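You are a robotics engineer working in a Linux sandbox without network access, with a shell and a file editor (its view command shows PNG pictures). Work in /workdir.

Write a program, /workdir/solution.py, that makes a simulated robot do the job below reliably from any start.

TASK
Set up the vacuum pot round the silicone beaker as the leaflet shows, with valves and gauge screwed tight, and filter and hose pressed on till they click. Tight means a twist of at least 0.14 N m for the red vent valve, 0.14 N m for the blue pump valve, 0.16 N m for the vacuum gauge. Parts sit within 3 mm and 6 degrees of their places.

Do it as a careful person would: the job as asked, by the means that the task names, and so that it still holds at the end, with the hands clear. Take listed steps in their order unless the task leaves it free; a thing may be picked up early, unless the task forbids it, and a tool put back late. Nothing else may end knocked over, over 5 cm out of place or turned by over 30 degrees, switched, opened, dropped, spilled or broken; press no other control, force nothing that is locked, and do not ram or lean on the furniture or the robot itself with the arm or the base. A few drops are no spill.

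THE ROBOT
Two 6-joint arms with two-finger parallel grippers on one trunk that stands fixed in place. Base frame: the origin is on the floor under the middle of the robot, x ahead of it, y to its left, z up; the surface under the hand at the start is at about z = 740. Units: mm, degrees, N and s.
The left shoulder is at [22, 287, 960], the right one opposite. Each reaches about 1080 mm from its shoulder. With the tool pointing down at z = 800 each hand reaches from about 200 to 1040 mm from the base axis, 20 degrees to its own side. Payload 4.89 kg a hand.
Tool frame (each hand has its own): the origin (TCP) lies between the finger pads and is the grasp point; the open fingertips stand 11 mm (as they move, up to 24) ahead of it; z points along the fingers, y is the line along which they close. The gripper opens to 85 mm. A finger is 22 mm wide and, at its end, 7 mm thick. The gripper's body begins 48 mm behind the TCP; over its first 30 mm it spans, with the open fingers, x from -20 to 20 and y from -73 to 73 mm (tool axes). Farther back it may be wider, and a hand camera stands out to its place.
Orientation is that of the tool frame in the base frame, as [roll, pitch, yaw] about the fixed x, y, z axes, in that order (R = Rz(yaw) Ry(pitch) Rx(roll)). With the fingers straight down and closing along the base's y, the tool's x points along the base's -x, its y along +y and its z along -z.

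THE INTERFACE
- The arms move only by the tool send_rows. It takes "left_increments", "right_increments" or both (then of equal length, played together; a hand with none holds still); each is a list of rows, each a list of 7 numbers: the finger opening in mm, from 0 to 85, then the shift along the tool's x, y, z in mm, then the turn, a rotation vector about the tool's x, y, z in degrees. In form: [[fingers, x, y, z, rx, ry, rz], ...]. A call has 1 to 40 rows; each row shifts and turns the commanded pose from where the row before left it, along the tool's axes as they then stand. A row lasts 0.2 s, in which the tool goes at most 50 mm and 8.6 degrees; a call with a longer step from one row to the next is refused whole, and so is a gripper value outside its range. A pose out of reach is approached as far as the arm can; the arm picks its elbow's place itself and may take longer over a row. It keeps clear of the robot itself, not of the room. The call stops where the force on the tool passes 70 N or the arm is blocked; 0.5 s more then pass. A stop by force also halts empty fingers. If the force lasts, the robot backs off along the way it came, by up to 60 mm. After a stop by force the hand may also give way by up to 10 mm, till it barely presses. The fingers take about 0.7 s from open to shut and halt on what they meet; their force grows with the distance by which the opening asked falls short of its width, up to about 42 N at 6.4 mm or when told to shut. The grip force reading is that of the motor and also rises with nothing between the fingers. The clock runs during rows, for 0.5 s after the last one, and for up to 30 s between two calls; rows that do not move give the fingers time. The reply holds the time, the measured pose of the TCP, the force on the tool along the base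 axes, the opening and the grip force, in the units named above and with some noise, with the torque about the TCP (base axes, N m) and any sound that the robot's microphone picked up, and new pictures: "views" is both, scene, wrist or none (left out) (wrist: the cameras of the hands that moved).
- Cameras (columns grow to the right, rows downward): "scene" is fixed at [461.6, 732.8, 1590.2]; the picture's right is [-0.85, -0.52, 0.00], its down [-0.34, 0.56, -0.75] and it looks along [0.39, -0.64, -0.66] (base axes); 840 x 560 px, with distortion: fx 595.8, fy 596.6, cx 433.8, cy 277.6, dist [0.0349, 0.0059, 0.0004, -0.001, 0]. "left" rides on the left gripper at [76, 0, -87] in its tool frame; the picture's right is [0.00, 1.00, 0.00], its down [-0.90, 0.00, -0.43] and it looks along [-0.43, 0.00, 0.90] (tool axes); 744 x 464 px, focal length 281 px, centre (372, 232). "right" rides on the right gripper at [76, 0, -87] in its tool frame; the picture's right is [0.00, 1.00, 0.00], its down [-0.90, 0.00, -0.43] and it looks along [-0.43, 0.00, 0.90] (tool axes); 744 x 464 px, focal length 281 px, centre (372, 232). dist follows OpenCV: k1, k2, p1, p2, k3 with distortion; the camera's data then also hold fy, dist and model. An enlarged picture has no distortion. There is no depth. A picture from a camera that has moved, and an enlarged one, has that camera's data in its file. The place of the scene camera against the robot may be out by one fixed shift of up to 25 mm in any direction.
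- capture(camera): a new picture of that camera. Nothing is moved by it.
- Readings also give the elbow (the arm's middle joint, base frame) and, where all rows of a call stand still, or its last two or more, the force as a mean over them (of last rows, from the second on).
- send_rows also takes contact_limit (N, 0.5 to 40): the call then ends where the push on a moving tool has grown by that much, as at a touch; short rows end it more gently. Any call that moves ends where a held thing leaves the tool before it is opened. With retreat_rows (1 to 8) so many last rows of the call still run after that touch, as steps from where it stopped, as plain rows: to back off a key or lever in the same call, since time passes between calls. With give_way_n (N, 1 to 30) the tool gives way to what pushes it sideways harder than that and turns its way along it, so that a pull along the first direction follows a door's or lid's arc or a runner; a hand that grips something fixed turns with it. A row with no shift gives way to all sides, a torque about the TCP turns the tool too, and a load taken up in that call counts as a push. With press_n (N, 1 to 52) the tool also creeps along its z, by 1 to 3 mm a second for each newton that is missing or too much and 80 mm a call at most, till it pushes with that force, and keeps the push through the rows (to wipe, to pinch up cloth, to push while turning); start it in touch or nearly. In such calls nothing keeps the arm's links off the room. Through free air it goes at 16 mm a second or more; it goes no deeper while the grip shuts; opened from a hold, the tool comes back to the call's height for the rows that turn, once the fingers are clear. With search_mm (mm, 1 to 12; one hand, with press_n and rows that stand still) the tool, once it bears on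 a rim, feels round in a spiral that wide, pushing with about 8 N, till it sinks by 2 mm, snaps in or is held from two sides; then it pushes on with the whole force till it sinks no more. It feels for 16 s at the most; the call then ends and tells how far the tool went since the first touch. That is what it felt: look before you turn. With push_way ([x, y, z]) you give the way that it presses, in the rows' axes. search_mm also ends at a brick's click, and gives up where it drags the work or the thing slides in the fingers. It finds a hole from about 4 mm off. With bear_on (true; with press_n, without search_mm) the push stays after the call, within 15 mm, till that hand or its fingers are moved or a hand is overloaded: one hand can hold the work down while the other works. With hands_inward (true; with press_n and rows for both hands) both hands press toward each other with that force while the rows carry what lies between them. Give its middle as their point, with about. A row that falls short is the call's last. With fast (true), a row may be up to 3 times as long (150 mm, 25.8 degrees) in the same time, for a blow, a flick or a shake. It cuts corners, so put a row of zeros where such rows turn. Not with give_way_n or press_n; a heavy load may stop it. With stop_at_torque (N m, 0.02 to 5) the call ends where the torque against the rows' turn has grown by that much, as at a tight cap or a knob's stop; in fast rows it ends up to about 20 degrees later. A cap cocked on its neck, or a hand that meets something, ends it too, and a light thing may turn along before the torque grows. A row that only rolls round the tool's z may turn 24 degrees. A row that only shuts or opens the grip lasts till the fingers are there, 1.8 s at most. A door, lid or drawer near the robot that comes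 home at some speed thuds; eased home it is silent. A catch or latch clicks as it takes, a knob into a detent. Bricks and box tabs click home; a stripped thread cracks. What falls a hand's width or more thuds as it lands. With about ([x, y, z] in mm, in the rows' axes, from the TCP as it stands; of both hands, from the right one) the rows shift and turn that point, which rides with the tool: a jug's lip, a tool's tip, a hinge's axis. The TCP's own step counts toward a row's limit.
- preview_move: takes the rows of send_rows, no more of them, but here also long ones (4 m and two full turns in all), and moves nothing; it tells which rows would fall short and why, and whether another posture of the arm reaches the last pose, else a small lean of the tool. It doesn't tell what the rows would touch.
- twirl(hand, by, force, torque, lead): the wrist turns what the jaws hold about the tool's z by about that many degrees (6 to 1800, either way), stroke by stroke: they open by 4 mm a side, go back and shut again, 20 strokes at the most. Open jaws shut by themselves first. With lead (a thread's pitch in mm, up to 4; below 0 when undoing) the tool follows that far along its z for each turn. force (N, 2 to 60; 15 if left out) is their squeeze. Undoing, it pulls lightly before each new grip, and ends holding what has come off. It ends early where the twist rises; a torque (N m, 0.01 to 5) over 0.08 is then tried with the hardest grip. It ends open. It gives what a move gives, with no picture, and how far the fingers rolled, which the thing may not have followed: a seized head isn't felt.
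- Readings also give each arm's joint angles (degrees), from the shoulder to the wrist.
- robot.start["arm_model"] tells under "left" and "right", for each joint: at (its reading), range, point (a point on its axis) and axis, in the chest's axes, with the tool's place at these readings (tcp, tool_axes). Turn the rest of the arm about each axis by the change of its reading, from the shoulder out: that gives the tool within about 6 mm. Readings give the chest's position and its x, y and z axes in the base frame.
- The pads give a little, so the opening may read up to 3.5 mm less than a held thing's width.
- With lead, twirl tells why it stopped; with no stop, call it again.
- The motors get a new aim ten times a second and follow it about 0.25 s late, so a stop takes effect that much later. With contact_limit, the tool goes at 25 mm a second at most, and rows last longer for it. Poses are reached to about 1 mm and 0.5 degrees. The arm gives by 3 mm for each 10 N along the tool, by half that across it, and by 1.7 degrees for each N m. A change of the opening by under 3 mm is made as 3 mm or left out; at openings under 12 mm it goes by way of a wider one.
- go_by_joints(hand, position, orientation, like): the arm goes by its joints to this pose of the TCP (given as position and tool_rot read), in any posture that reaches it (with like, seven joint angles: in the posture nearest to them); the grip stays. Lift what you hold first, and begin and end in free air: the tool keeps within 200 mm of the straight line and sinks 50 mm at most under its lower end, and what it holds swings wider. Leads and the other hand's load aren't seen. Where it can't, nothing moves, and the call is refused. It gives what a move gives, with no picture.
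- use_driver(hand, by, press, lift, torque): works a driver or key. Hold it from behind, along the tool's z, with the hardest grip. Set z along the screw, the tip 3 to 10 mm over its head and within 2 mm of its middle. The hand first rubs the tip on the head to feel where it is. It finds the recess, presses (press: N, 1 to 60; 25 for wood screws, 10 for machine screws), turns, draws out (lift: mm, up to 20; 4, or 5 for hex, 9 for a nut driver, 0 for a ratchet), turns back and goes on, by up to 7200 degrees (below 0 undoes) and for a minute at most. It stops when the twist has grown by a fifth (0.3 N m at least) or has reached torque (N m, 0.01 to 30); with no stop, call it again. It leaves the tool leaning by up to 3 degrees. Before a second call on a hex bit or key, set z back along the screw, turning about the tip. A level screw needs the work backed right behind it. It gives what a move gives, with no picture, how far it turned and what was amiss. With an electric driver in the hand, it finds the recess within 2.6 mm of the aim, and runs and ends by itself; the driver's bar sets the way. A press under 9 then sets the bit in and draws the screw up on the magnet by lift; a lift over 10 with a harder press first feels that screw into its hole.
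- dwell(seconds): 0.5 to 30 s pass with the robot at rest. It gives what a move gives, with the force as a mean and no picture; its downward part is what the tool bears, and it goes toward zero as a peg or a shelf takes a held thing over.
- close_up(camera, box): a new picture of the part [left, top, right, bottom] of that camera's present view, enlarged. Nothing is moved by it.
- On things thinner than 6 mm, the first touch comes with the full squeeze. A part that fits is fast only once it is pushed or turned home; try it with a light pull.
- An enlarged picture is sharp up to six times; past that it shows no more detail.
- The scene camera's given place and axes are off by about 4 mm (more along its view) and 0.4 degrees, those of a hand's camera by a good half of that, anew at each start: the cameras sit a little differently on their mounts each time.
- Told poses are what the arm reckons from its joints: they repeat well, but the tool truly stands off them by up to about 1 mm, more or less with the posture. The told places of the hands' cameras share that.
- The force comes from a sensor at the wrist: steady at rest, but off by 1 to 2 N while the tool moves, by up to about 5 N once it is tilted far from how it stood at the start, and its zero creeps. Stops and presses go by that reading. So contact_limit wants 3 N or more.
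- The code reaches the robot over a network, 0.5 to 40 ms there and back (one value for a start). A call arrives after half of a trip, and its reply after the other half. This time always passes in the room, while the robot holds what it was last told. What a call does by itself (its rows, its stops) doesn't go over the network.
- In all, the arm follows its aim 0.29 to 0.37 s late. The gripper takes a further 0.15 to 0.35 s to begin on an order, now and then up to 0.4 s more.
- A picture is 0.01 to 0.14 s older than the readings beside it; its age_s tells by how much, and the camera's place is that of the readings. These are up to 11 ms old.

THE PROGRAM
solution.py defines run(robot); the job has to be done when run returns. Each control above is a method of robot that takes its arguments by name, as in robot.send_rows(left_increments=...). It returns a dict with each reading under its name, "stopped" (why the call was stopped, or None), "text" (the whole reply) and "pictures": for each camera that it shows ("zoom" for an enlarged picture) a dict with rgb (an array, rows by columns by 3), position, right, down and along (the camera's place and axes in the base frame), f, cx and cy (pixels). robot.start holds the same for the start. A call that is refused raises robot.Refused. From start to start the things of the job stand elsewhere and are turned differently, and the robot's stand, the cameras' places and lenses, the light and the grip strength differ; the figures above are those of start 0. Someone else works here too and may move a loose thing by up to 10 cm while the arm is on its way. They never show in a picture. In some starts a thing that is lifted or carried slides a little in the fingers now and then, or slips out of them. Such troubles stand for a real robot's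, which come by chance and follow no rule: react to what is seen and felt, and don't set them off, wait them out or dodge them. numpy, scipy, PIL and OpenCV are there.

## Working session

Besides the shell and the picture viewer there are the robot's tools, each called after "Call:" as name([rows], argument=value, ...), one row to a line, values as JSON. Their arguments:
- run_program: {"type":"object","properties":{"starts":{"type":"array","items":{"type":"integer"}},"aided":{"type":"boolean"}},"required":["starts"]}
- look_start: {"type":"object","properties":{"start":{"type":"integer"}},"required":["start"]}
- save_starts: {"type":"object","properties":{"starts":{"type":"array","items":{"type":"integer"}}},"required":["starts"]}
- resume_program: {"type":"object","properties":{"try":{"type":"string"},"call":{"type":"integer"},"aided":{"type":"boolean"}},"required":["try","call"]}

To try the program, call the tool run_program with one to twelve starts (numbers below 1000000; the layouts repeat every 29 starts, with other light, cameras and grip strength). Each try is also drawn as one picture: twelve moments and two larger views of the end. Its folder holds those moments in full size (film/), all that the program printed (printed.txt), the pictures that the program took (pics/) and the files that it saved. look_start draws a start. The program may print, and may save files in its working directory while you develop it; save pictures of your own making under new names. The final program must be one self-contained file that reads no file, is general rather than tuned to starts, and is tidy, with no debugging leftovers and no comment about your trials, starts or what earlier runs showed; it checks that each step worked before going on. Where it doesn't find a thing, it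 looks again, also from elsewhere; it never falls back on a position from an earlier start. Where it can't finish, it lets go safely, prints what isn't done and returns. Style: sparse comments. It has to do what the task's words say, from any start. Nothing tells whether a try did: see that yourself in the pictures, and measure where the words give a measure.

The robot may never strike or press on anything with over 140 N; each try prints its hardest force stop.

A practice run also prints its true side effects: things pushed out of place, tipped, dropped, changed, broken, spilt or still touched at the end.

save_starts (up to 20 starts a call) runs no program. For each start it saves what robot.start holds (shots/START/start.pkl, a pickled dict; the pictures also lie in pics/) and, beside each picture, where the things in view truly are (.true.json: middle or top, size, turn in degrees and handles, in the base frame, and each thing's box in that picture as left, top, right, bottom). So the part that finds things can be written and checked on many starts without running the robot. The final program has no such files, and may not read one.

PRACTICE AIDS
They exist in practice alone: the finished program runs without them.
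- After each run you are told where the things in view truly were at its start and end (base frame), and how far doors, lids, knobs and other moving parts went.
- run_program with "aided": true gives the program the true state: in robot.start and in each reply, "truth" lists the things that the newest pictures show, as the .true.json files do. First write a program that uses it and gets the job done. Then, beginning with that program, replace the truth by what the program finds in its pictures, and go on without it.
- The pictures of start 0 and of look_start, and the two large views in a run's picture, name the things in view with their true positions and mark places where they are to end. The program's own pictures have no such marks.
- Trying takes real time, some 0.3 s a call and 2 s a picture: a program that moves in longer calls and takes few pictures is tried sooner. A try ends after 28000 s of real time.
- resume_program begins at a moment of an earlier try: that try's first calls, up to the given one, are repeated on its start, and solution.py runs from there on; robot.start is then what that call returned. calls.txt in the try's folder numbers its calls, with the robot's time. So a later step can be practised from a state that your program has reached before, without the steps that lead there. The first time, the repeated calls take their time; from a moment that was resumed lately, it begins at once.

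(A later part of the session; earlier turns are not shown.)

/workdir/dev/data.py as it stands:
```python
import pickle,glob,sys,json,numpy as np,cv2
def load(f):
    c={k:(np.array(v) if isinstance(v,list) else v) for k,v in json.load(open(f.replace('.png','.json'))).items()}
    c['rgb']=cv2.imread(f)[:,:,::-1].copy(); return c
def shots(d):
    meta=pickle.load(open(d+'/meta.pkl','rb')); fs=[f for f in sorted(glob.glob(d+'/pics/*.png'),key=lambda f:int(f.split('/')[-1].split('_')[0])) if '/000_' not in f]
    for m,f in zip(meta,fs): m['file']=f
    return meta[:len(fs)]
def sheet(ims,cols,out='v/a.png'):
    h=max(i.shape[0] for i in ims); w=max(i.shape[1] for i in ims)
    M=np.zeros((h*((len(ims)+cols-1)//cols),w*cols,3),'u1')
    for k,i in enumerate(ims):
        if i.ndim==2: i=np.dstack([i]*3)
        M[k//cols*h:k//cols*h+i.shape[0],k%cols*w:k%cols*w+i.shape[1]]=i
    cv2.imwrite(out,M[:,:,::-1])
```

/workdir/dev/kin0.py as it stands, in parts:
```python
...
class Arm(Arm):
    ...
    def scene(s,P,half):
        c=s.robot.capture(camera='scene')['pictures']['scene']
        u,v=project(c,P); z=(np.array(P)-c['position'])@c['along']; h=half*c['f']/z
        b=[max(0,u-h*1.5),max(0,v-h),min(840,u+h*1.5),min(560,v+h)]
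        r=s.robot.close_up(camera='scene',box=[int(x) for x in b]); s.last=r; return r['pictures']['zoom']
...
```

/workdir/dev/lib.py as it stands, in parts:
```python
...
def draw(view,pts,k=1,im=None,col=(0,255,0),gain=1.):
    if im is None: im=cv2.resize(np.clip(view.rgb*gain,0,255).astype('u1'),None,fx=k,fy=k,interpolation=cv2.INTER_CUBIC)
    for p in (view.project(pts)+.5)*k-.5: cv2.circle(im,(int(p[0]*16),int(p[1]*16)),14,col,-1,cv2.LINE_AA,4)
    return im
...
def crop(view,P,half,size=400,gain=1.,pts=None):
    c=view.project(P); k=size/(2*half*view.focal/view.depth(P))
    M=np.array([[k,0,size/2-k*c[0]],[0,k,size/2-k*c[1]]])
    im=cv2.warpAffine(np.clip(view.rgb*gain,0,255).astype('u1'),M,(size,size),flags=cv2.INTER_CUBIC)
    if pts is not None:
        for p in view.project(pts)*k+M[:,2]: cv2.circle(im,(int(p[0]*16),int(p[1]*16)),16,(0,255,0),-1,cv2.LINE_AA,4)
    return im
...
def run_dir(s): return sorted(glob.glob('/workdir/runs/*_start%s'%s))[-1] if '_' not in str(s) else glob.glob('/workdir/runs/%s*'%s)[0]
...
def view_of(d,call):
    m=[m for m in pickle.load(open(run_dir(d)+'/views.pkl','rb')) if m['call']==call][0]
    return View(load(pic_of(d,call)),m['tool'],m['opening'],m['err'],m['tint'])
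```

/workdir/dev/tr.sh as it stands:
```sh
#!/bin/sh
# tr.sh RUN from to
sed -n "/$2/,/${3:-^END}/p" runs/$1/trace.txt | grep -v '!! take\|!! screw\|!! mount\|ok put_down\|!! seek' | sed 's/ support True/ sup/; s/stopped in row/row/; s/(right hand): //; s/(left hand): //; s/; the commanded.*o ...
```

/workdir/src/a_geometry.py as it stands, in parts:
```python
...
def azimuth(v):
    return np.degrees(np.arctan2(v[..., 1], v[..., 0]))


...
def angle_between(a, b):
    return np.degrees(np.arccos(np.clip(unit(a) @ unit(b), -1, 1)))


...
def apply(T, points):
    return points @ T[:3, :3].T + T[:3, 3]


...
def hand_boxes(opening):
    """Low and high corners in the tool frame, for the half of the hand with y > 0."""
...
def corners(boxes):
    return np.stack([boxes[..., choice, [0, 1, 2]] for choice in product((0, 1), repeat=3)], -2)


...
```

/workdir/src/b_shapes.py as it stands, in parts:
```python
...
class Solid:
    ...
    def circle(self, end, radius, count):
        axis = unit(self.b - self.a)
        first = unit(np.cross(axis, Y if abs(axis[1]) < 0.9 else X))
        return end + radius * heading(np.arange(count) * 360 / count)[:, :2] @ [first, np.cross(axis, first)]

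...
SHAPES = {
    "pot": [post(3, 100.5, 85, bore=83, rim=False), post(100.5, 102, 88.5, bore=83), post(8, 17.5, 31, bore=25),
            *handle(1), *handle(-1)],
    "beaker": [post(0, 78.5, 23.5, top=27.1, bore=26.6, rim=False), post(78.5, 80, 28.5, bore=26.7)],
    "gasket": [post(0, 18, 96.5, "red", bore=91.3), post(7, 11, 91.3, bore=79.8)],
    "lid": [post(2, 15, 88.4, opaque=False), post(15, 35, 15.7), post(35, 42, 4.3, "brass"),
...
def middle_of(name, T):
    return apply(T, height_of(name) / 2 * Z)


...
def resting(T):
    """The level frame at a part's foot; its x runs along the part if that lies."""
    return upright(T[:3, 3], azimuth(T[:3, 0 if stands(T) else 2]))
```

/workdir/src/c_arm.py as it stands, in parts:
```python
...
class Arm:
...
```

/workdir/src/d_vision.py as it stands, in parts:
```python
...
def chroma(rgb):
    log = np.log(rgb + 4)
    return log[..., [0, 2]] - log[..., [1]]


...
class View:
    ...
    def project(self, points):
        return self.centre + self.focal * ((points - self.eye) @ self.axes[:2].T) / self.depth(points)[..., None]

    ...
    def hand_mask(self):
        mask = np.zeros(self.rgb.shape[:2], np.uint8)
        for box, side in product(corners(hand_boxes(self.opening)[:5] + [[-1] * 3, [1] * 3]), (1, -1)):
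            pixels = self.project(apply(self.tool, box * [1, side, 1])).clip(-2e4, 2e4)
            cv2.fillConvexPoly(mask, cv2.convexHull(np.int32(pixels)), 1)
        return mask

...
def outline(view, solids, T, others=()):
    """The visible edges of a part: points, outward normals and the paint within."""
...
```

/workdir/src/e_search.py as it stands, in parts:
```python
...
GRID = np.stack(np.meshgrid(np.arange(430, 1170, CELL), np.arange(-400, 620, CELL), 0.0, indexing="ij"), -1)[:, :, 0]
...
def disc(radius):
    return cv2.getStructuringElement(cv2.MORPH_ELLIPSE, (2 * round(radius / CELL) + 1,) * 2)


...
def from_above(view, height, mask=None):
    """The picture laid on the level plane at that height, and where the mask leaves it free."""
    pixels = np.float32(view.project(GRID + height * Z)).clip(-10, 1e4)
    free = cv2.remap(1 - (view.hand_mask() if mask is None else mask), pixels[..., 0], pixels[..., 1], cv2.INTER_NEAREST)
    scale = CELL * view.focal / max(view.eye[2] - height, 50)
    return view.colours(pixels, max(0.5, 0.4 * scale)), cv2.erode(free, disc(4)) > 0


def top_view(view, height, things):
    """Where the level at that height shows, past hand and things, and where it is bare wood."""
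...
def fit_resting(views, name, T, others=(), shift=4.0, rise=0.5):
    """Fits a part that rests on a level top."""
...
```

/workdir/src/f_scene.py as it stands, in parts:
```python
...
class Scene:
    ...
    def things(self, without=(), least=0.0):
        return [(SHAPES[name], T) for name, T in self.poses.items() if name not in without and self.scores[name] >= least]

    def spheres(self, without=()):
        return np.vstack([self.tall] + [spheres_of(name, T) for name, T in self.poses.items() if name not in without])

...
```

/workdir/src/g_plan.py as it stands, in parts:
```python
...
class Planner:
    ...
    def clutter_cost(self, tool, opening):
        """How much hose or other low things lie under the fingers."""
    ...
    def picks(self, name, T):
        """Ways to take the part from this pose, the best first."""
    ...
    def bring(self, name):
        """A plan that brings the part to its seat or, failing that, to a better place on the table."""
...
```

```bash
cd /workdir && dev/tr.sh 040_start127 "DONE filter"; echo; dev/tr.sh 040_start122 "DONE red" "STROKE blue" | grep -v "stroke"; echo;  dev/tr.sh 040_start120 "DONE red" "STROKE blue" | grep -v "stroke\|sup \|held"; grep -h "pushed\|ok press" runs/040*/trace.txt | cut -c1-80
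```

```text
[400 782] DONE filter cpu 97
[400 782] PLAN coupler right 3.2 w 18.7 32 pick lean 45 tw -141 hi place lean 44 tw 115 lo yaw 21
[405 791] locate 0.47 0.47 by [ 0.7 -0. 0. ] coupler [ 873.2 -251. 885.9] yaw -140 tilt 89.4 TRUE [890, -243] 878.0 y130 t90
[409 798] took 0.42 shown 0.42 [0. 0. 0.] 0.0 w 18.9 coupler [ 872.9 -251.9 886. ] yaw -138 tilt 89.5 TRUE [890, -243] 907.0 y-92 t90 F [-1.3 0. -1.8]
[412 808] held 0.47 [-0.6 -0.3 -0.6] 0.2 coupler [ 676.3 -22.3 1112. ] yaw 20 tilt 0.1 TRUE [681, -19] 1092.0 y115 t178
[412 808] sup 0.70 0.70 by [-0.7 1.2 -0.5] seat [ 676. -20.6 1041.4] blue valve [ 676. -20.6 1001.7] yaw -0 TRUE [676, -21] 1002.0 y-162 t0
[414 812] > right ['row 8 touch'] F [-2.5 1. -2.8] w 18.9
[414 812] !! put_on the coupler has met something on its way down
[418 824] held 0.43 [ 0.2 -0.1 0.2] 0.0 coupler [ 873.7 -251.6 916.3] yaw -138 tilt 89.4 TRUE [891, -243] 907.0 y36 t91
 [ 210. -218.9 -155.2]
[429 839] ok review None
[429 839] PLAN coupler SHUNT [ 712.6 -247.5 886.1] right 8.4 w 18.7 32 pick lean 45 tw -139 lo place lean 45 tw -139 lo yaw -49
[432 852] locate 0.80 0.80 by [ 0.4 -0. 0.1] coupler [ 887.9 -238. 886.2] yaw 40 tilt 89.4 TRUE [890, -243] 878.0 y140 t90
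[436 858] took 0.64 shown 0.69 [-0.1 -0. 0. ] 0.7 w 18.9 coupler [ 888.5 -238.1 886.2] yaw 40 tilt 89.5 TRUE [891, -243] 908.0 y129 t90 F [-1. -0.2 -2.3]
[439 863] held 0.75 [ 0.1 -0.1 0.1] 0.1 coupler [ 726.4 -235.7 915.9] yaw 41 tilt 89.8 TRUE [729, -241] 907.0 y-25 t90
 [ 36.8 -227.2 -155. ]
[446 874] !! put_on the coupler now lies where it is easier to take
[450 880] ok review None
[450 880] PLAN coupler right 2.1 w 18.7 32 pick lean 30 tw 28 lo place lean 60 tw -82 hi yaw 6
[453 887] locate 0.65 0.65 by [-1.7 -2.3 -0. ] coupler [ 740.6 -221.1 886.2] yaw 27 tilt 89.9 TRUE [744, -225] 878.0 y120 t90
[457 894] took 0.68 shown 0.68 [-0. 0. -0.1] 0.0 w 18.9 coupler [ 740.9 -221.9 886.3] yaw 28 tilt 90.2 TRUE [745, -225] 908.0 y138 t90 F [ 0.4 0.8 -1.3]
[460 903] held 0.49 [ 0.2 -0.5 0.1] 0.2 coupler [ 676.8 -21.8 1111.5] yaw 6 tilt 0.4 TRUE [681, -22] 1113.0 y-89 t1
[460 903] sup 0.74 0.73 by [ 0.3 -0.2 0.1] seat [ 676.3 -20.8 1041.5] blue valve [ 676.3 -20.8 1001.8] yaw -0 TRUE [676, -21] 1002.0 y-162 t0
[464 908] held 0.52 [-0.1 -0.3 -0.1] 0.1 coupler [ 676.1 -20.5 1064.8] yaw 6 tilt 0.3 TRUE [681, -22] 1066.0 y-89 t0
[464 908] sup 0.61 0.52 by [-0. 0.2 0.3] seat [ 676.3 -20.6 1041.8] blue valve [ 676.3 -20.6 1002.1] yaw -0 TRUE [676, -21] 1002.0 y-162 t0
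 [-6.4 -1. 12.2] [ 0.5 -0.2 -1.3]
[472 924] pushed False [ 0.7 -0.2 -1.7] F [ 0.3 0.2 20.7]
[475 929] STROKE coupler right 1 lean 0 tw -16 hi
[478 938] sup 0.77 0.51 by [ 1.4 -0.8 -0.3] seat [ 677.7 -21.5 1041.5] blue valve [ 677.7 -21.5 1001.8] yaw 1 TRUE [678, -21] 1002.0 y-162 t0
[480 946] > right ['heard: snap'] F [-6.8 -0.6 26.8] w 0.0
[481 948] ok press None
[481 948] DONE coupler cpu 117
[483 952] END cpu 117

[213 378] DONE red valve cpu 69
[213 378] PLAN blue valve left 1.1 w 26.8 42 pick lean 30 tw -127 lo place lean 60 tw 60 hi yaw -120
[218 391] locate 0.70 0.70 by [ 0.8 0.9 -0.2] blue valve [ 539.2 -106.9 891.1] yaw -127 tilt 90.1 TRUE [538, -108] 878.0 y-34 t90
[222 399] took 0.72 shown 0.72 [-0.1 0. -0.1] 0.0 w 26.8 blue valve [ 540.1 -105.6 891.1] yaw -127 tilt 90.1 TRUE [538, -108] 908.0 y-36 t90 F [ 0.4 0.5 -0.6]
[225 409] !! see_held the blue valve doesn't show as it should in the fingers
[225 409] !! put_on the blue valve doesn't show as it should in the fingers
[229 420] held 0.74 [0.1 0.1 0.1] 0.1 blue valve [ 540.5 -105.3 921.5] yaw -127 tilt 89.9 TRUE [538, -108] 908.0 y-27 t90
 [-167.6 -188. -111.4]
[236 432] PLAN blue valve right 1.2 w 26.8 42 pick lean 45 tw -127 hi place lean 45 tw -75 lo yaw 105
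[241 442] locate 0.78 0.79 by [-1.3 -3.6 -0.2] blue valve [ 538.9 -109.2 891. ] yaw -127 tilt 89.9 TRUE [539, -109] 875.0 y-37 t90
[245 450] took 0.85 shown 0.84 [ 0.1 -0. 0. ] 0.1 w 26.4 blue valve [ 538.9 -108.8 891.1] yaw -127 tilt 90.1 TRUE [539, -109] 905.0 y-37 t90 F [ 2.9 -1.8 0.2]
[249 470] held 0.52 [-0.3 -0.1 -0.3] 0.3 blue valve [ 724. 103. 1071.6] yaw 105 tilt 0.1 TRUE [724, 105] 1071.0 y-86 t2
[249 470] sup 0.75 0.93 by [-0.8 1.1 0.1] seat [ 722.7 105. 1002.4] lid [662.7 105.9 984.8] yaw -1 TRUE [663, 105] 984.0 y-1 t0
[253 475] held 0.56 [-0.3 -0.4 -0.4] 0.1 blue valve [ 722.7 105.3 1018.9] yaw 105 tilt 0.1 TRUE [722, 107] 1018.0 y-85 t2
[253 475] sup 0.73 0.99 by [0.2 0. 0.1] seat [ 722.9 105. 1002.5] lid [662.9 105.9 984.9] yaw -1 TRUE [663, 105] 984.0 y-1 t0
 [-3.7 -1. 7.8] [ 0.1 -0. 7.5] [ 1.3 -1.8 4.5]
[262 491] STROKE blue valve left 31 lean 0 tw 72 hi

[189 386] DONE red valve cpu 56
[189 386] PLAN blue valve SHUNT [644.4 -51. 890.7] right 7.0 w 54.0 70.0 pick lean 45 tw -169 lo place lean 45 tw -124 lo yaw 141
[194 406] locate 0.70 0.76 by [4. 1.7 0.8] blue valve [607.2 -0. 891.4] yaw 103 tilt 89.6 TRUE [604, -2] 878.0 y-78 t90
[198 414] took 0.69 shown 0.71 [ 0.1 0. -0.1] 0.1 w 53.2 blue valve [606.3 0.2 891.3] yaw 102 tilt 89.3 TRUE [604, -2] 908.0 y-13 t90 F [-0.3 0.1 0. ]
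 [ -96.2 -50. -110.7]
[208 430] !! put_on the blue valve now lies where it is easier to take
[208 430] PLAN blue valve left 1.2 w 26.8 42 pick lean 45 tw 146 lo place lean 45 tw 60 hi yaw -120
[221 444] !! locate the blue valve is gone from its place
[221 444] !! put_on the blue valve is gone from its place
[227 458] ok seek None
[227 458] PLAN blue valve left 1.1 w 26.8 42 pick lean 45 tw 148 lo place lean 45 tw 60 hi yaw -120
[231 469] drift [ 1.7 -0.5 2.4] [-0.1 -0.2 0.2]
[232 469] locate 0.76 0.76 by [ 4. -2.6 0.3] blue valve [618.9 -49.9 891.1] yaw 147 tilt 89.7 TRUE [615, -48] 874.0 y-122 t90
[236 478] took 0.75 shown 0.83 [-0.8 -0.1 -0.6] 1.0 w 26.9 blue valve [620.9 -48.7 891. ] yaw 149 tilt 89.4 TRUE [616, -47] 903.0 y-123 t90 F [-0.2 -0.3 -2.7]
 [ 2.9 -0.9 5. ] [ 0.1 -0.2 4.9] [0.6 0.7 5. ] [-0.3 -1.3 4.8] [-2.2 -0.4 1.6]
[256 517] STROKE blue valve left 31 lean 0 tw 120 hi
[435 882]   pushed False [-1.   0.8 -3.6] F [-1. -2. 13.]
[444 908]   ok press None
[473 968]   pushed False [-1.1  1.5 -2.8] F [ 0.  -0.8 20.4]
[482 988]   ok press None
[400 808]   pushed True [ 0.9  0.1 -1.1] F [ 1.   3.3 15.3]
[425 856]   pushed False [-1.1 -0.3 -1.8] F [ 0.  -0.6 14. ]
[434 880]   ok press None
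[476 962]   pushed False [-0.4 -0.1  0.8] F [-0.4  4.7 16.3]
[487 987]   ok press None
[511 1038]   pushed False [-0.4 -0.8  0.6] F [ 3.4  1.7 22.3]
[520 1057]   ok press None
[409 889]   pushed True [-0.3 -0.1 -1.4] F [ 2.7  2.3 18.7]
[438 948]   pushed False [ 0.3 -0.9 -1.9] F [ 0.1  0.4 18.5]
[447 972]   ok press None
[378 829]   pushed True [ 1.3 -0.  -2.6] F [ 2.2  2.6 15.5]
[405 892]   pushed False [1.2 0.6 0.3] F [-0.6  0.9 20.5]
[414 917]   ok press None
[410 857]   pushed True [-0.2 -0.8 -2. ] F [ 6.6 -2.  22.8]
[436 917]   pushed False [ 0.5 -0.8 -3.7] F [ 1.6 -1.6 12.9]
[447 944]   ok press None
[410 849]   pushed True [-1.3 -0.4  0. ] F [ 0.4  0.5 21.5]
[437 906]   pushed False [-0.6  0.  -1.3] F [-1.1  2.4 18.1]
[446 930]   ok press None
[638 1186]   pushed True [ 0.2  0.5 -0.9] F [-2.7  1.1 17.9]
[704 1368]   pushed True [-0.6 -1.6  1. ] F [-0.8  1.3 23.1]
[408 886]   pushed False [-0.1 -1.6 -5.4] F [-0.4  2.3 12. ]
[417 908]   ok press None
[441 959]   pushed False [-0.1  0.6 -0.3] F [ 1.  -0.1 18. ]
[451 988]   ok press None
[397 778]   pushed True [ 1.   0.2 -0. ] F [ 0.7  0.1 20.1]
[472 924]   pushed False [ 0.7 -0.2 -1.7] F [ 0.3  0.2 20.7]
[481 948]   ok press None
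```

```bash
cd /workdir && cat > dev/t_survey.py <<'EOF'
import re,glob,sys,numpy as np
for f in sorted(sum([glob.glob('runs/%s*/trace.txt'%r) for r in sys.argv[1:]],[])):
    out=[]
    for l in open(f):
        m=re.match(r'\[(\d+) \d+\]   (\d\.\d\d) (\D+) \[(.*?)\] yaw (\S+) tilt (\S+) TRUE \[(.*?)\] \S+ y(\S+)',l)
        if m:
            p=np.array(m[4].split(),float)[:2]; t=np.array(m[7].split(','),float); e=np.linalg.norm(p-t); n=m[1]
            if float(m[2])<.55 or e>(9 if m[3]=='coupler' else 5): out.append('%s %s e%.0f'%(m[3],m[2],e))
    print(f.split('/')[1],n,out)
EOF
python dev/t_survey.py 036 039 040; grep -h "locate 0\.[34]\|locate 0\.5[0-4]" runs/040*/trace.txt | cut -c1-130
```

```text
036_start100 50 ['coupler 0.57 e22']
036_start87 56 []
036_start90 49 []
036_start96 47 []
039_start102 55 []
039_start103 42 []
039_start104 41 []
039_start105 55 []
039_start106 54 ['lid 0.53 e0']
039_start107 51 []
040_start116 56 []
040_start117 65 []
040_start118 67 []
040_start119 65 []
040_start120 42 []
040_start121 47 []
040_start122 57 []
040_start123 61 []
040_start124 51 []
040_start125 51 []
040_start126 56 []
040_start127 59 ['coupler 0.59 e19']
[323 621]   locate 0.48 0.49 by [-1.2  0.9  0.1] gauge [ 892.5 -246.3  878.1] yaw 0 tilt 0.0 TRUE [893.0, -247.0] 878.0 y138.0 t0
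[307 584]   locate 0.49 0.49 by [-0.3  0.3  0.1] gauge [ 930.3 -165.8  876.8] yaw 0 tilt 0.0 TRUE [929.0, -165.0] 878.0 y-57.0 t0
[492 998]   locate 0.45 0.46 by [-0.1 -1.1 -0.1] coupler [ 774.  -201.3  887.1] yaw 119 tilt 89.6 TRUE [778.0, -198.0] 877.0 y-147
[311 656]   locate 0.54 0.54 by [0.  0.8 0.1] gauge [922.2 -95.5 877.6] yaw 0 tilt 0.0 TRUE [922.0, -97.0] 878.0 y26.0 t0
[272 562]   locate 0.49 0.49 by [-1.8 -1.4  0.1] gauge [941.1 -83.7 877.4] yaw 0 tilt 0.0 TRUE [941.0, -84.0] 878.0 y35.0 t0
[307 564]   locate 0.53 0.53 by [-2.4 -2.   0.1] gauge [ 933.4 -108.8  877. ] yaw 0 tilt 0.0 TRUE [933.0, -110.0] 878.0 y-99.0 t0
[405 791]   locate 0.47 0.47 by [ 0.7 -0.   0. ] coupler [ 873.2 -251.   885.9] yaw -140 tilt 89.4 TRUE [890.0, -243.0] 878.0 y130
```

```bash
cd /workdir && cat > dev/t_rev.py <<'EOF'
from lib import *
ims=[]
for d in sys.argv[1:]:
    S=pickle.load(open(run_dir(d)+'/scene.pkl','rb')); T=S['poses']['coupler']; m=middle_of('coupler',T)
    for e in pickle.load(open(run_dir(d)+'/views.pkl','rb')):
        if e['call']>70 or e['tint'] is None: continue
        v=view_of(d,e['call']); p=v.project(m)
        if v.focal>1200 and (abs(p-v.size/2)<v.size/5).all():
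            pts=outline(v,SHAPES['coupler'],T)[0]; ims.append(crop(v,m,45,400,1.3,pts)); print(d,e['call'],v.focal,fit_resting([v],'coupler',T).score)
cv2.imwrite('v/a.png',np.hstack(ims[:4])[...,::-1])
EOF
python dev/t_rev.py 036_start100 040_start127
```

```text
036_start100 45 1533.3 0.44117817282676697
040_start127 48 1503.5 0.7269369959831238
040_start127 53 1514.4 0.7243964076042175
```

View /workdir/v/a.png

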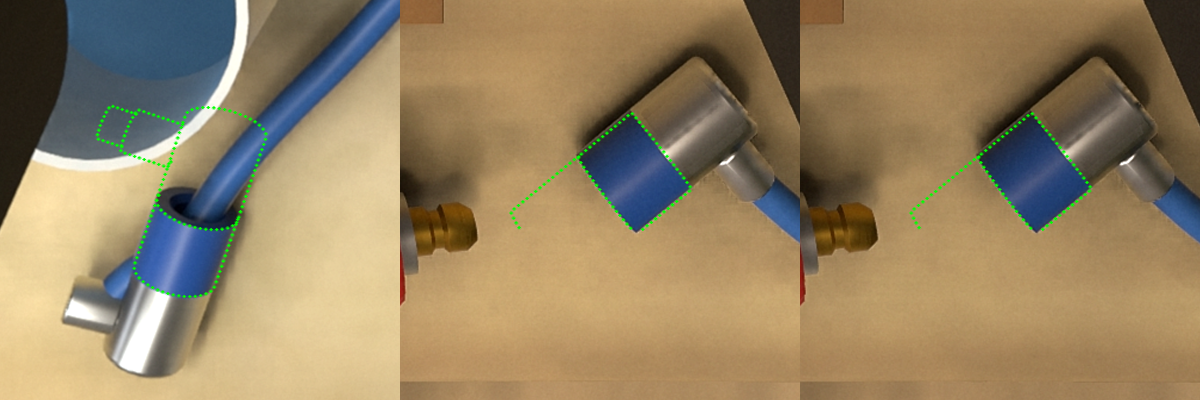

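```bash
cd /workdir && python - <<'EOF'
import sys; sys.path.insert(0,'dev')
from lib import *
d='040_start127'; v=view_of(d,48); S=pickle.load(open(run_dir(d)+'/scene.pkl','rb')); T=S['poses']['coupler']
im=draw(v,outline(v,SHAPES['coupler'],T)[0]); im[v.hand_mask()>0,0]=200
w=view_of(d,[m['call'] for m in pickle.load(open(run_dir(d)+'/views.pkl','rb')) if m['call']<48 and view_of(d,m['call']).focal<300][-1]); im2=draw(w,outline(w,SHAPES['coupler'],T)[0]); im2[w.hand_mask()>0,0]=120
cv2.imwrite('v/a.png',np.hstack([im,im2])[...,::-1])
EOF
```

```text
(no output)
```

View /workdir/v/a.png

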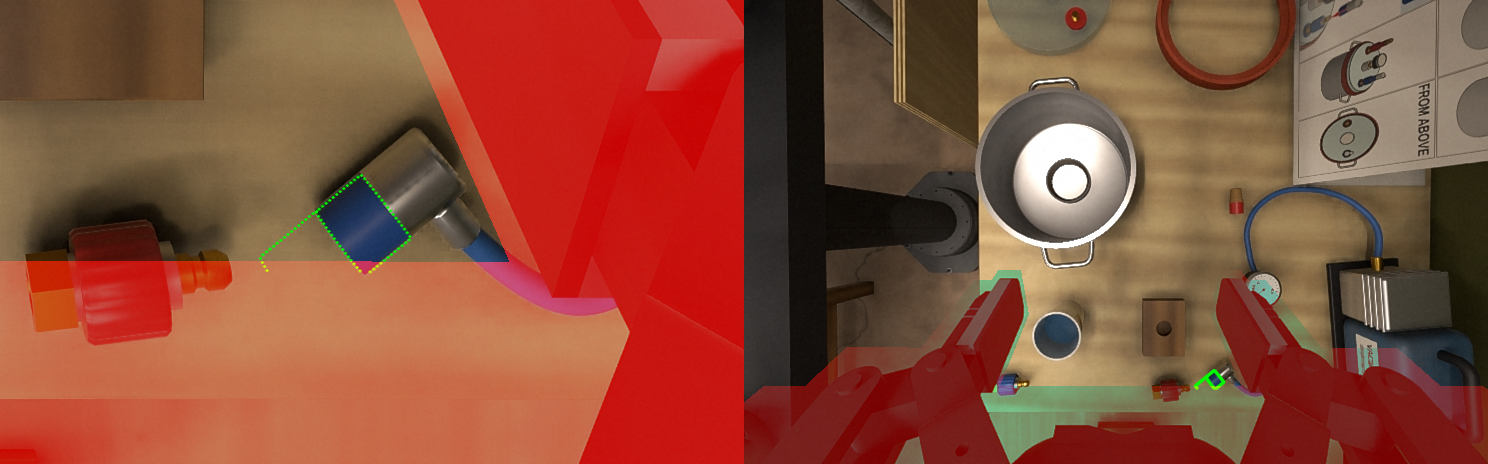

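```bash
cd /workdir && python - <<'EOF'
import sys; sys.path.insert(0,'dev')
from lib import *
import json
t=json.load(open('shots/1/pics/000_scene.true.json')); print([x for x in (t if isinstance(t,list) else t.get('things',t)) if 'block' in x['name']])
ims=[]
for s in range(116,128):
    d='040_start%d'%s; S=pickle.load(open(run_dir(d)+'/scene.pkl','rb'))
    vs=[view_of(d,m['call']) for m in pickle.load(open(run_dir(d)+'/views.pkl','rb')) if m['call']<70 and m['tint'] is not None]
    v=[v for v in vs if v.focal<300 and abs(v.eye[1]+30)<20][-1]
    rgb,seen=from_above(v,878+7); u,w=np.moveaxis(chroma(rgb)-v.tint,-1,0)
    sl=np.s_[100:300,50:230]
    a=np.clip(rgb[sl]*1.2,0,255); b=np.dstack([np.clip(128+u[sl]*500,0,255)]*3); c=np.dstack([np.clip(128+w[sl]*500,0,255)]*3); e=np.dstack([S['busy'][sl]*255]*3)
    ims.append(np.hstack([a,b,c,e]))
cv2.imwrite('v/a.png',np.hstack([np.vstack(ims[:6]),np.vstack(ims[6:])]).astype('u1')[...,::-1])
EOF
```

```text
[]
```

View /workdir/v/a.png

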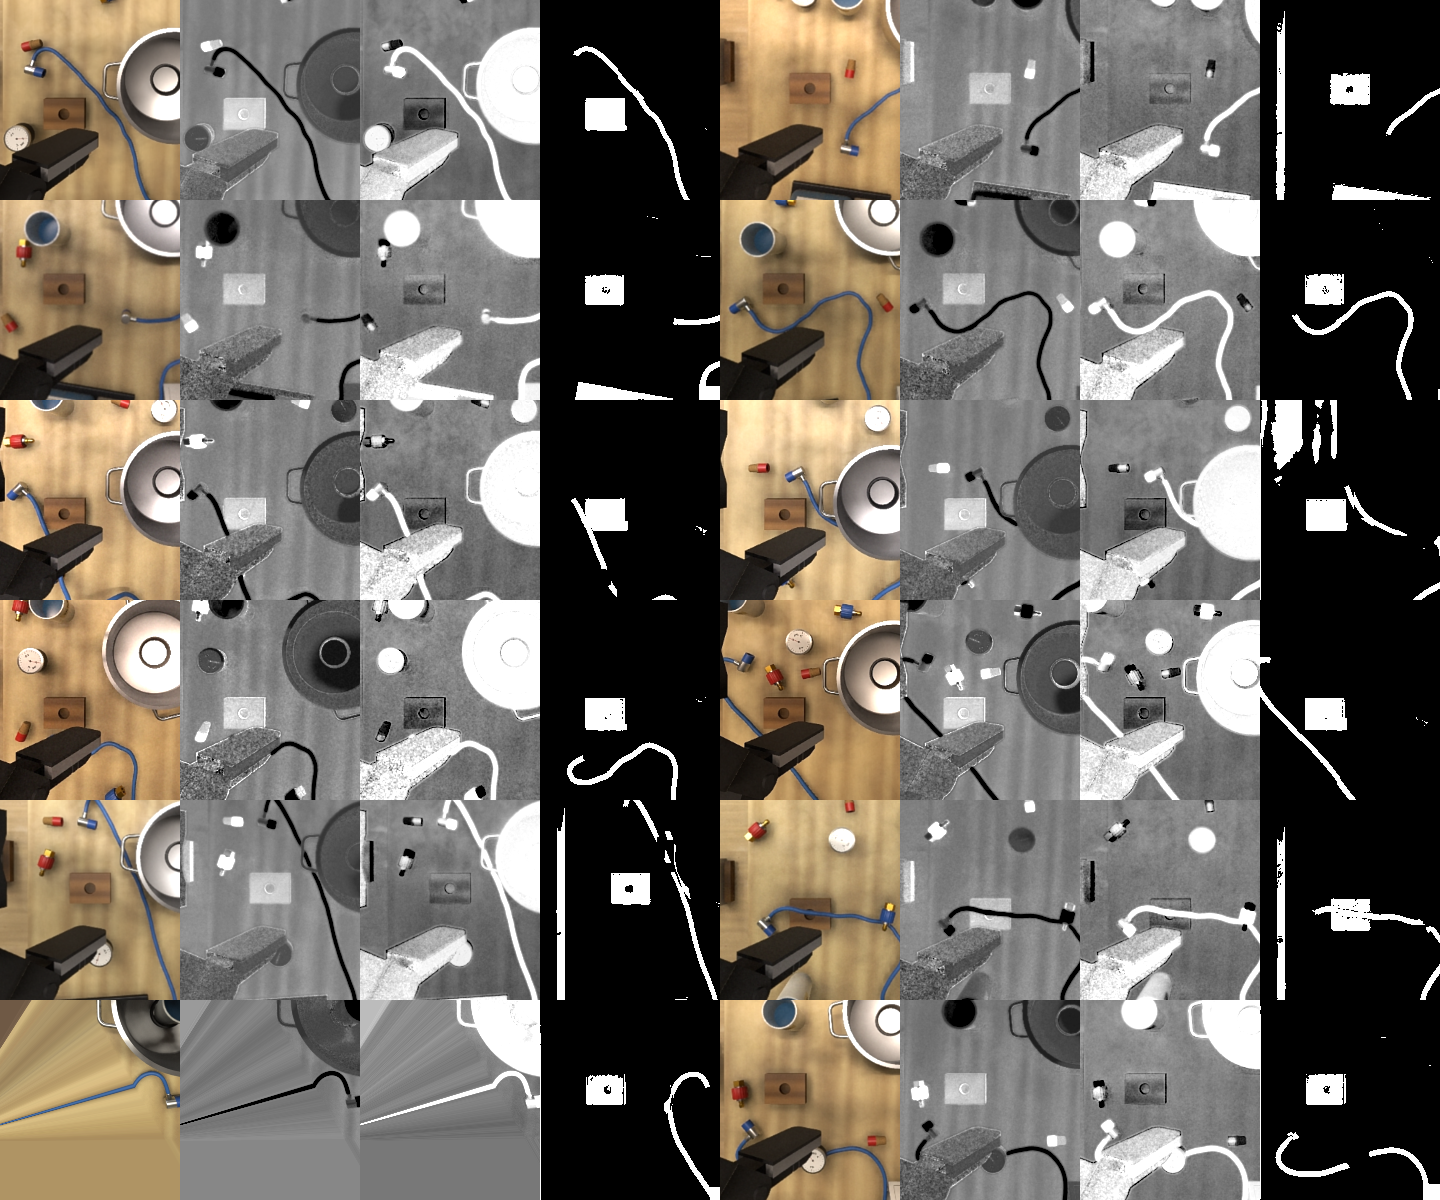

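```bash
cd /workdir && cat > dev/t_map.py <<'EOF'
from lib import *
d,call,name=sys.argv[1:4]
class R: start=pickle.load(open(run_dir(d)+'/start.pkl','rb'))
S=Scene(); S.__dict__.update(pickle.load(open(run_dir(d)+'/scene%s.pkl'%call,'rb')))
arms=[Arm(R,'left'),Arm(R,'right')]; P=Planner(S,arms); T=S.poses[name]; c=middle_of(name,T); k=4
px=lambda p:(int(400-k*(p[1]-c[1])),int(400-k*(p[0]-c[0])))
im=np.zeros((800,800,3),'u1')
for g in GRID[S.busy]: cv2.circle(im,px(g),3,(90,90,90),-1)
for g in S.low: cv2.circle(im,px(g),3,(0,200,255),-1)
for g in S.spheres(): cv2.circle(im,px(g),int(k*g[3]),(255,100,0),1)
ps=P.picks(name,T)
for p in ps[:14]: t=resting(T)@p.grasp.tool; print(p.arm.name,'%.1f'%p.cost,p.grasp.hold,'lean %.0f tw %.0f'%(angle_between(t[:3,2],-Z),azimuth(-t[:3,2])),'clutter %.1f'%P.clutter_cost(t,p.grasp.hold.opening))
p=P.bring(name); t=resting(T)@p.grasp.tool; print(p.cost,p.final,p.grasp.hold,'lean %.0f tw %.0f'%(angle_between(t[:3,2],-Z),azimuth(-t[:3,2])))
for s in (1,-1):
  for b in corners(hand_boxes(p.grasp.hold.opening)[:2]): cv2.polylines(im,[cv2.convexHull(np.int32([px(q) for q in apply(t,b*[1,s,1])]))],True,(0,255,0))
cv2.imwrite('v/a.png',im)
EOF
python dev/t_map.py 040_start126 242 "blue valve"; grep -n "^24[56] " runs/040_start126/rows.txt; sed -n '/^24[3-7] /p' runs/040_start126/rows.txt
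```

```text
right 0.5 Hold(at=26, floor=2.5, width=26.8, opening=42, squeeze=0.0) lean 30 tw -54 clutter 0.0
right 0.5 Hold(at=26, floor=2.5, width=26.8, opening=42, squeeze=0.0) lean 30 tw -54 clutter 0.0
right 0.5 Hold(at=26, floor=2.5, width=26.8, opening=42, squeeze=0.0) lean 30 tw 126 clutter 0.0
right 0.5 Hold(at=26, floor=2.5, width=26.8, opening=42, squeeze=0.0) lean 30 tw 126 clutter 0.0
right 0.5 Hold(at=26, floor=2.5, width=26.8, opening=42, squeeze=0.0) lean 45 tw -54 clutter 0.0
right 0.6 Hold(at=26, floor=2.5, width=26.8, opening=42, squeeze=0.0) lean 45 tw -54 clutter 0.0
left 0.7 Hold(at=26, floor=2.5, width=26.8, opening=42, squeeze=0.0) lean 15 tw 126 clutter 0.0
right 0.7 Hold(at=26, floor=2.5, width=26.8, opening=42, squeeze=0.0) lean 15 tw -54 clutter 0.0
right 0.7 Hold(at=26, floor=2.5, width=26.8, opening=42, squeeze=0.0) lean 15 tw -54 clutter 0.0
right 0.7 Hold(at=26, floor=2.5, width=26.8, opening=42, squeeze=0.0) lean 15 tw 126 clutter 0.0
right 0.7 Hold(at=26, floor=2.5, width=26.8, opening=42, squeeze=0.0) lean 15 tw 126 clutter 0.0
left 0.7 Hold(at=26, floor=2.5, width=26.8, opening=42, squeeze=0.0) lean 15 tw 126 clutter 0.0
right 0.8 Hold(at=26, floor=2.5, width=26.8, opening=42, squeeze=0.0) lean 0 tw -180 clutter 0.0
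right 0.8 Hold(at=26, floor=2.5, width=26.8, opening=42, squeeze=0.0) lean 0 tw -180 clutter 0.0
1.2457411970741294 True Hold(at=26, floor=2.5, width=26.8, opening=42, squeeze=0.0) lean 45 tw -54
166:246 r 18 g42 [ 1.3  0.9 52.   0.2  0.2 -0.6] | [ 812.3 -135.1  915.3] [179.7 -44.8 127.1] F [ 1.2  1.7 -0.1] T [-0.03, 0.21, 0.23] w 42.3 0.4
243 r 6 g42 [-128.1    9.6  200.8   20.7   19.8  -29.5] | [ 827.8 -157.   939.5] [-179.7  -44.7  126.1] F [ 1.1  1.2 -0.3] T [-0.09, 0.16, 0.21] w 42.3 0.1
244 r 2 g42 [0. 0. 0. 0. 0. 0.] | [ 827.8 -157.1  939.5] [-179.6  -44.8  126.1] F [ 1.1  1.  -0.7] T [-0.05, 0.18, 0.19] w 42.3 0.0
246 r 18 g42 [ 1.3  0.9 52.   0.2  0.2 -0.6] | [ 812.3 -135.1  915.3] [179.7 -44.8 127.1] F [ 1.2  1.7 -0.1] T [-0.03, 0.21, 0.23] w 42.3 0.4
247 r 3 g42 [  0.    0.  -28.1   0.    0.    0. ] | [ 824.  -151.2  934.5] [179.8 -44.8 127. ] F [ 0.8  2.  -1.3] T [-0.11, 0.19, 0.19] w 42.3 0.2
```

View /workdir/v/a.png

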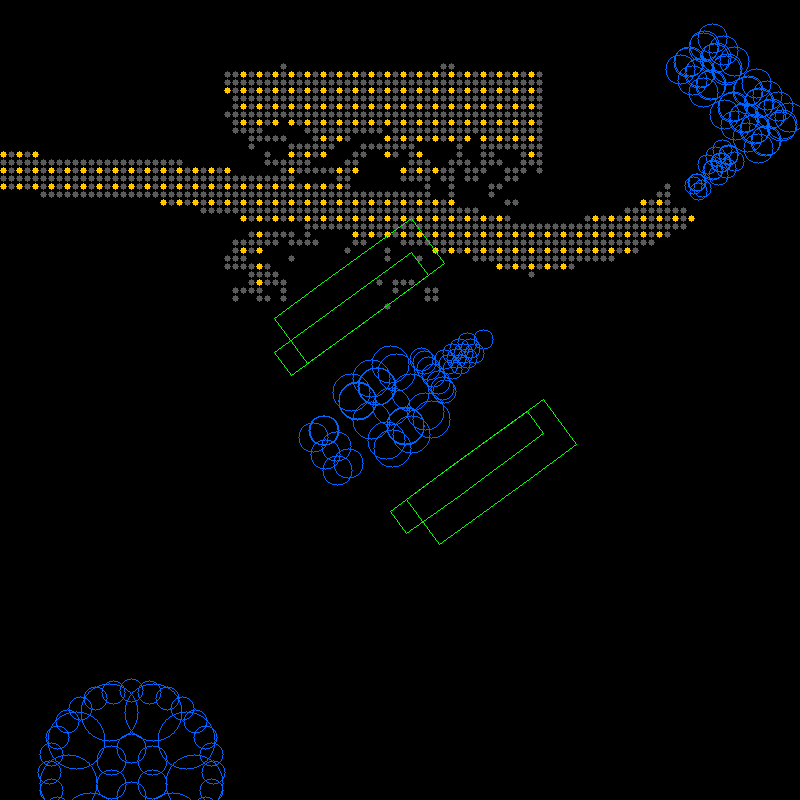

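```bash
cd /workdir && python - <<'EOF'
import sys; sys.path.insert(0,'dev')
from lib import *
for d in sorted(glob.glob('runs/040*')+glob.glob('runs/039*')+glob.glob('runs/036*')):
    d=d[5:]; S=pickle.load(open(run_dir(d)+'/scene.pkl','rb')); sc=Scene(); sc.__dict__.update(S)
    vs=[view_of(d,m['call']) for m in pickle.load(open(run_dir(d)+'/views.pkl','rb')) if m['call']<45 and m['tint'] is not None]
    out=[]
    for v in [v for v in vs if v.focal<300 and v.eye[1]<100][:3]:
        seen,wood=top_view(v,878,sc.things()); rgb,_=from_above(v,878); u,w=np.moveaxis(chroma(rgb)-v.tint,-1,0)
        m=cv2.filter2D(np.float32(S['busy']),-1,np.ones((28,38))/28/38); m[GRID[...,0]>900]=0; m[GRID[...,0]<780]=0; m[abs(GRID[...,1]+145)>50]=0
        c=GRID[np.unravel_index(m.argmax(),m.shape)]; off=abs(GRID-c)
        blk=(off[...,0]<22)&(off[...,1]<32)&seen&(u>-.05)
        tab=seen&(GRID[...,0]>580)&(GRID[...,0]<1000)&(GRID[...,1]>-290)&(GRID[...,1]<200)&~((off[...,0]<45)&(off[...,1]<55))&(cv2.dilate(np.uint8(S['blue']),disc(10))==0)&(cv2.erode(np.uint8(seen),disc(8))>0)
        if blk.sum()>50: out.append('blk u %.3f %.3f v %.2f| tab u %.3f %.3f %.3f'%(*np.percentile(u[blk],[5,50]),np.median(w[blk]),*np.percentile(u[tab],[50,95,99])))
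    print(d,' || '.join(out[:2]))
EOF
```

```text
036_start100 blk u 0.112 0.155 v -0.08| tab u 0.028 0.058 0.066
036_start87 blk u 0.160 0.183 v -0.12| tab u 0.015 0.052 0.089
036_start90 blk u 0.140 0.177 v -0.10| tab u 0.017 0.054 0.091
036_start96 blk u 0.158 0.181 v -0.11| tab u 0.015 0.047 0.118
039_start102 
039_start103 blk u 0.018 0.146 v -0.06| tab u 0.010 0.049 0.121 || blk u 0.027 0.169 v -0.11| tab u 0.016 0.201 0.539
039_start104 blk u 0.119 0.158 v -0.07| tab u 0.014 0.047 0.056 || blk u 0.134 0.169 v -0.10| tab u 0.015 0.066 0.191
039_start105 blk u 0.119 0.149 v -0.06| tab u 0.019 0.048 0.055
039_start106 blk u 0.115 0.150 v -0.05| tab u 0.018 0.057 0.069
039_start107 blk u 0.152 0.176 v -0.14| tab u 0.022 0.062 0.082
040_start116 blk u 0.154 0.175 v -0.12| tab u 0.011 0.057 0.075
040_start117 
040_start118 
040_start119 
040_start120 blk u 0.093 0.153 v -0.04| tab u 0.014 0.050 0.061 || blk u 0.133 0.164 v -0.10| tab u 0.014 0.135 0.274
040_start121 blk u 0.103 0.132 v -0.03| tab u 0.005 0.034 0.041
040_start122 
040_start123 
040_start124 blk u 0.151 0.179 v -0.12| tab u 0.009 0.045 0.128
040_start125 blk u 0.143 0.180 v -0.12| tab u 0.014 0.055 0.131
040_start126 blk u 0.015 0.138 v -0.02| tab u 0.004 0.041 0.060
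040_start127 blk u 0.112 0.139 v -0.04| tab u 0.011 0.038 0.046
```

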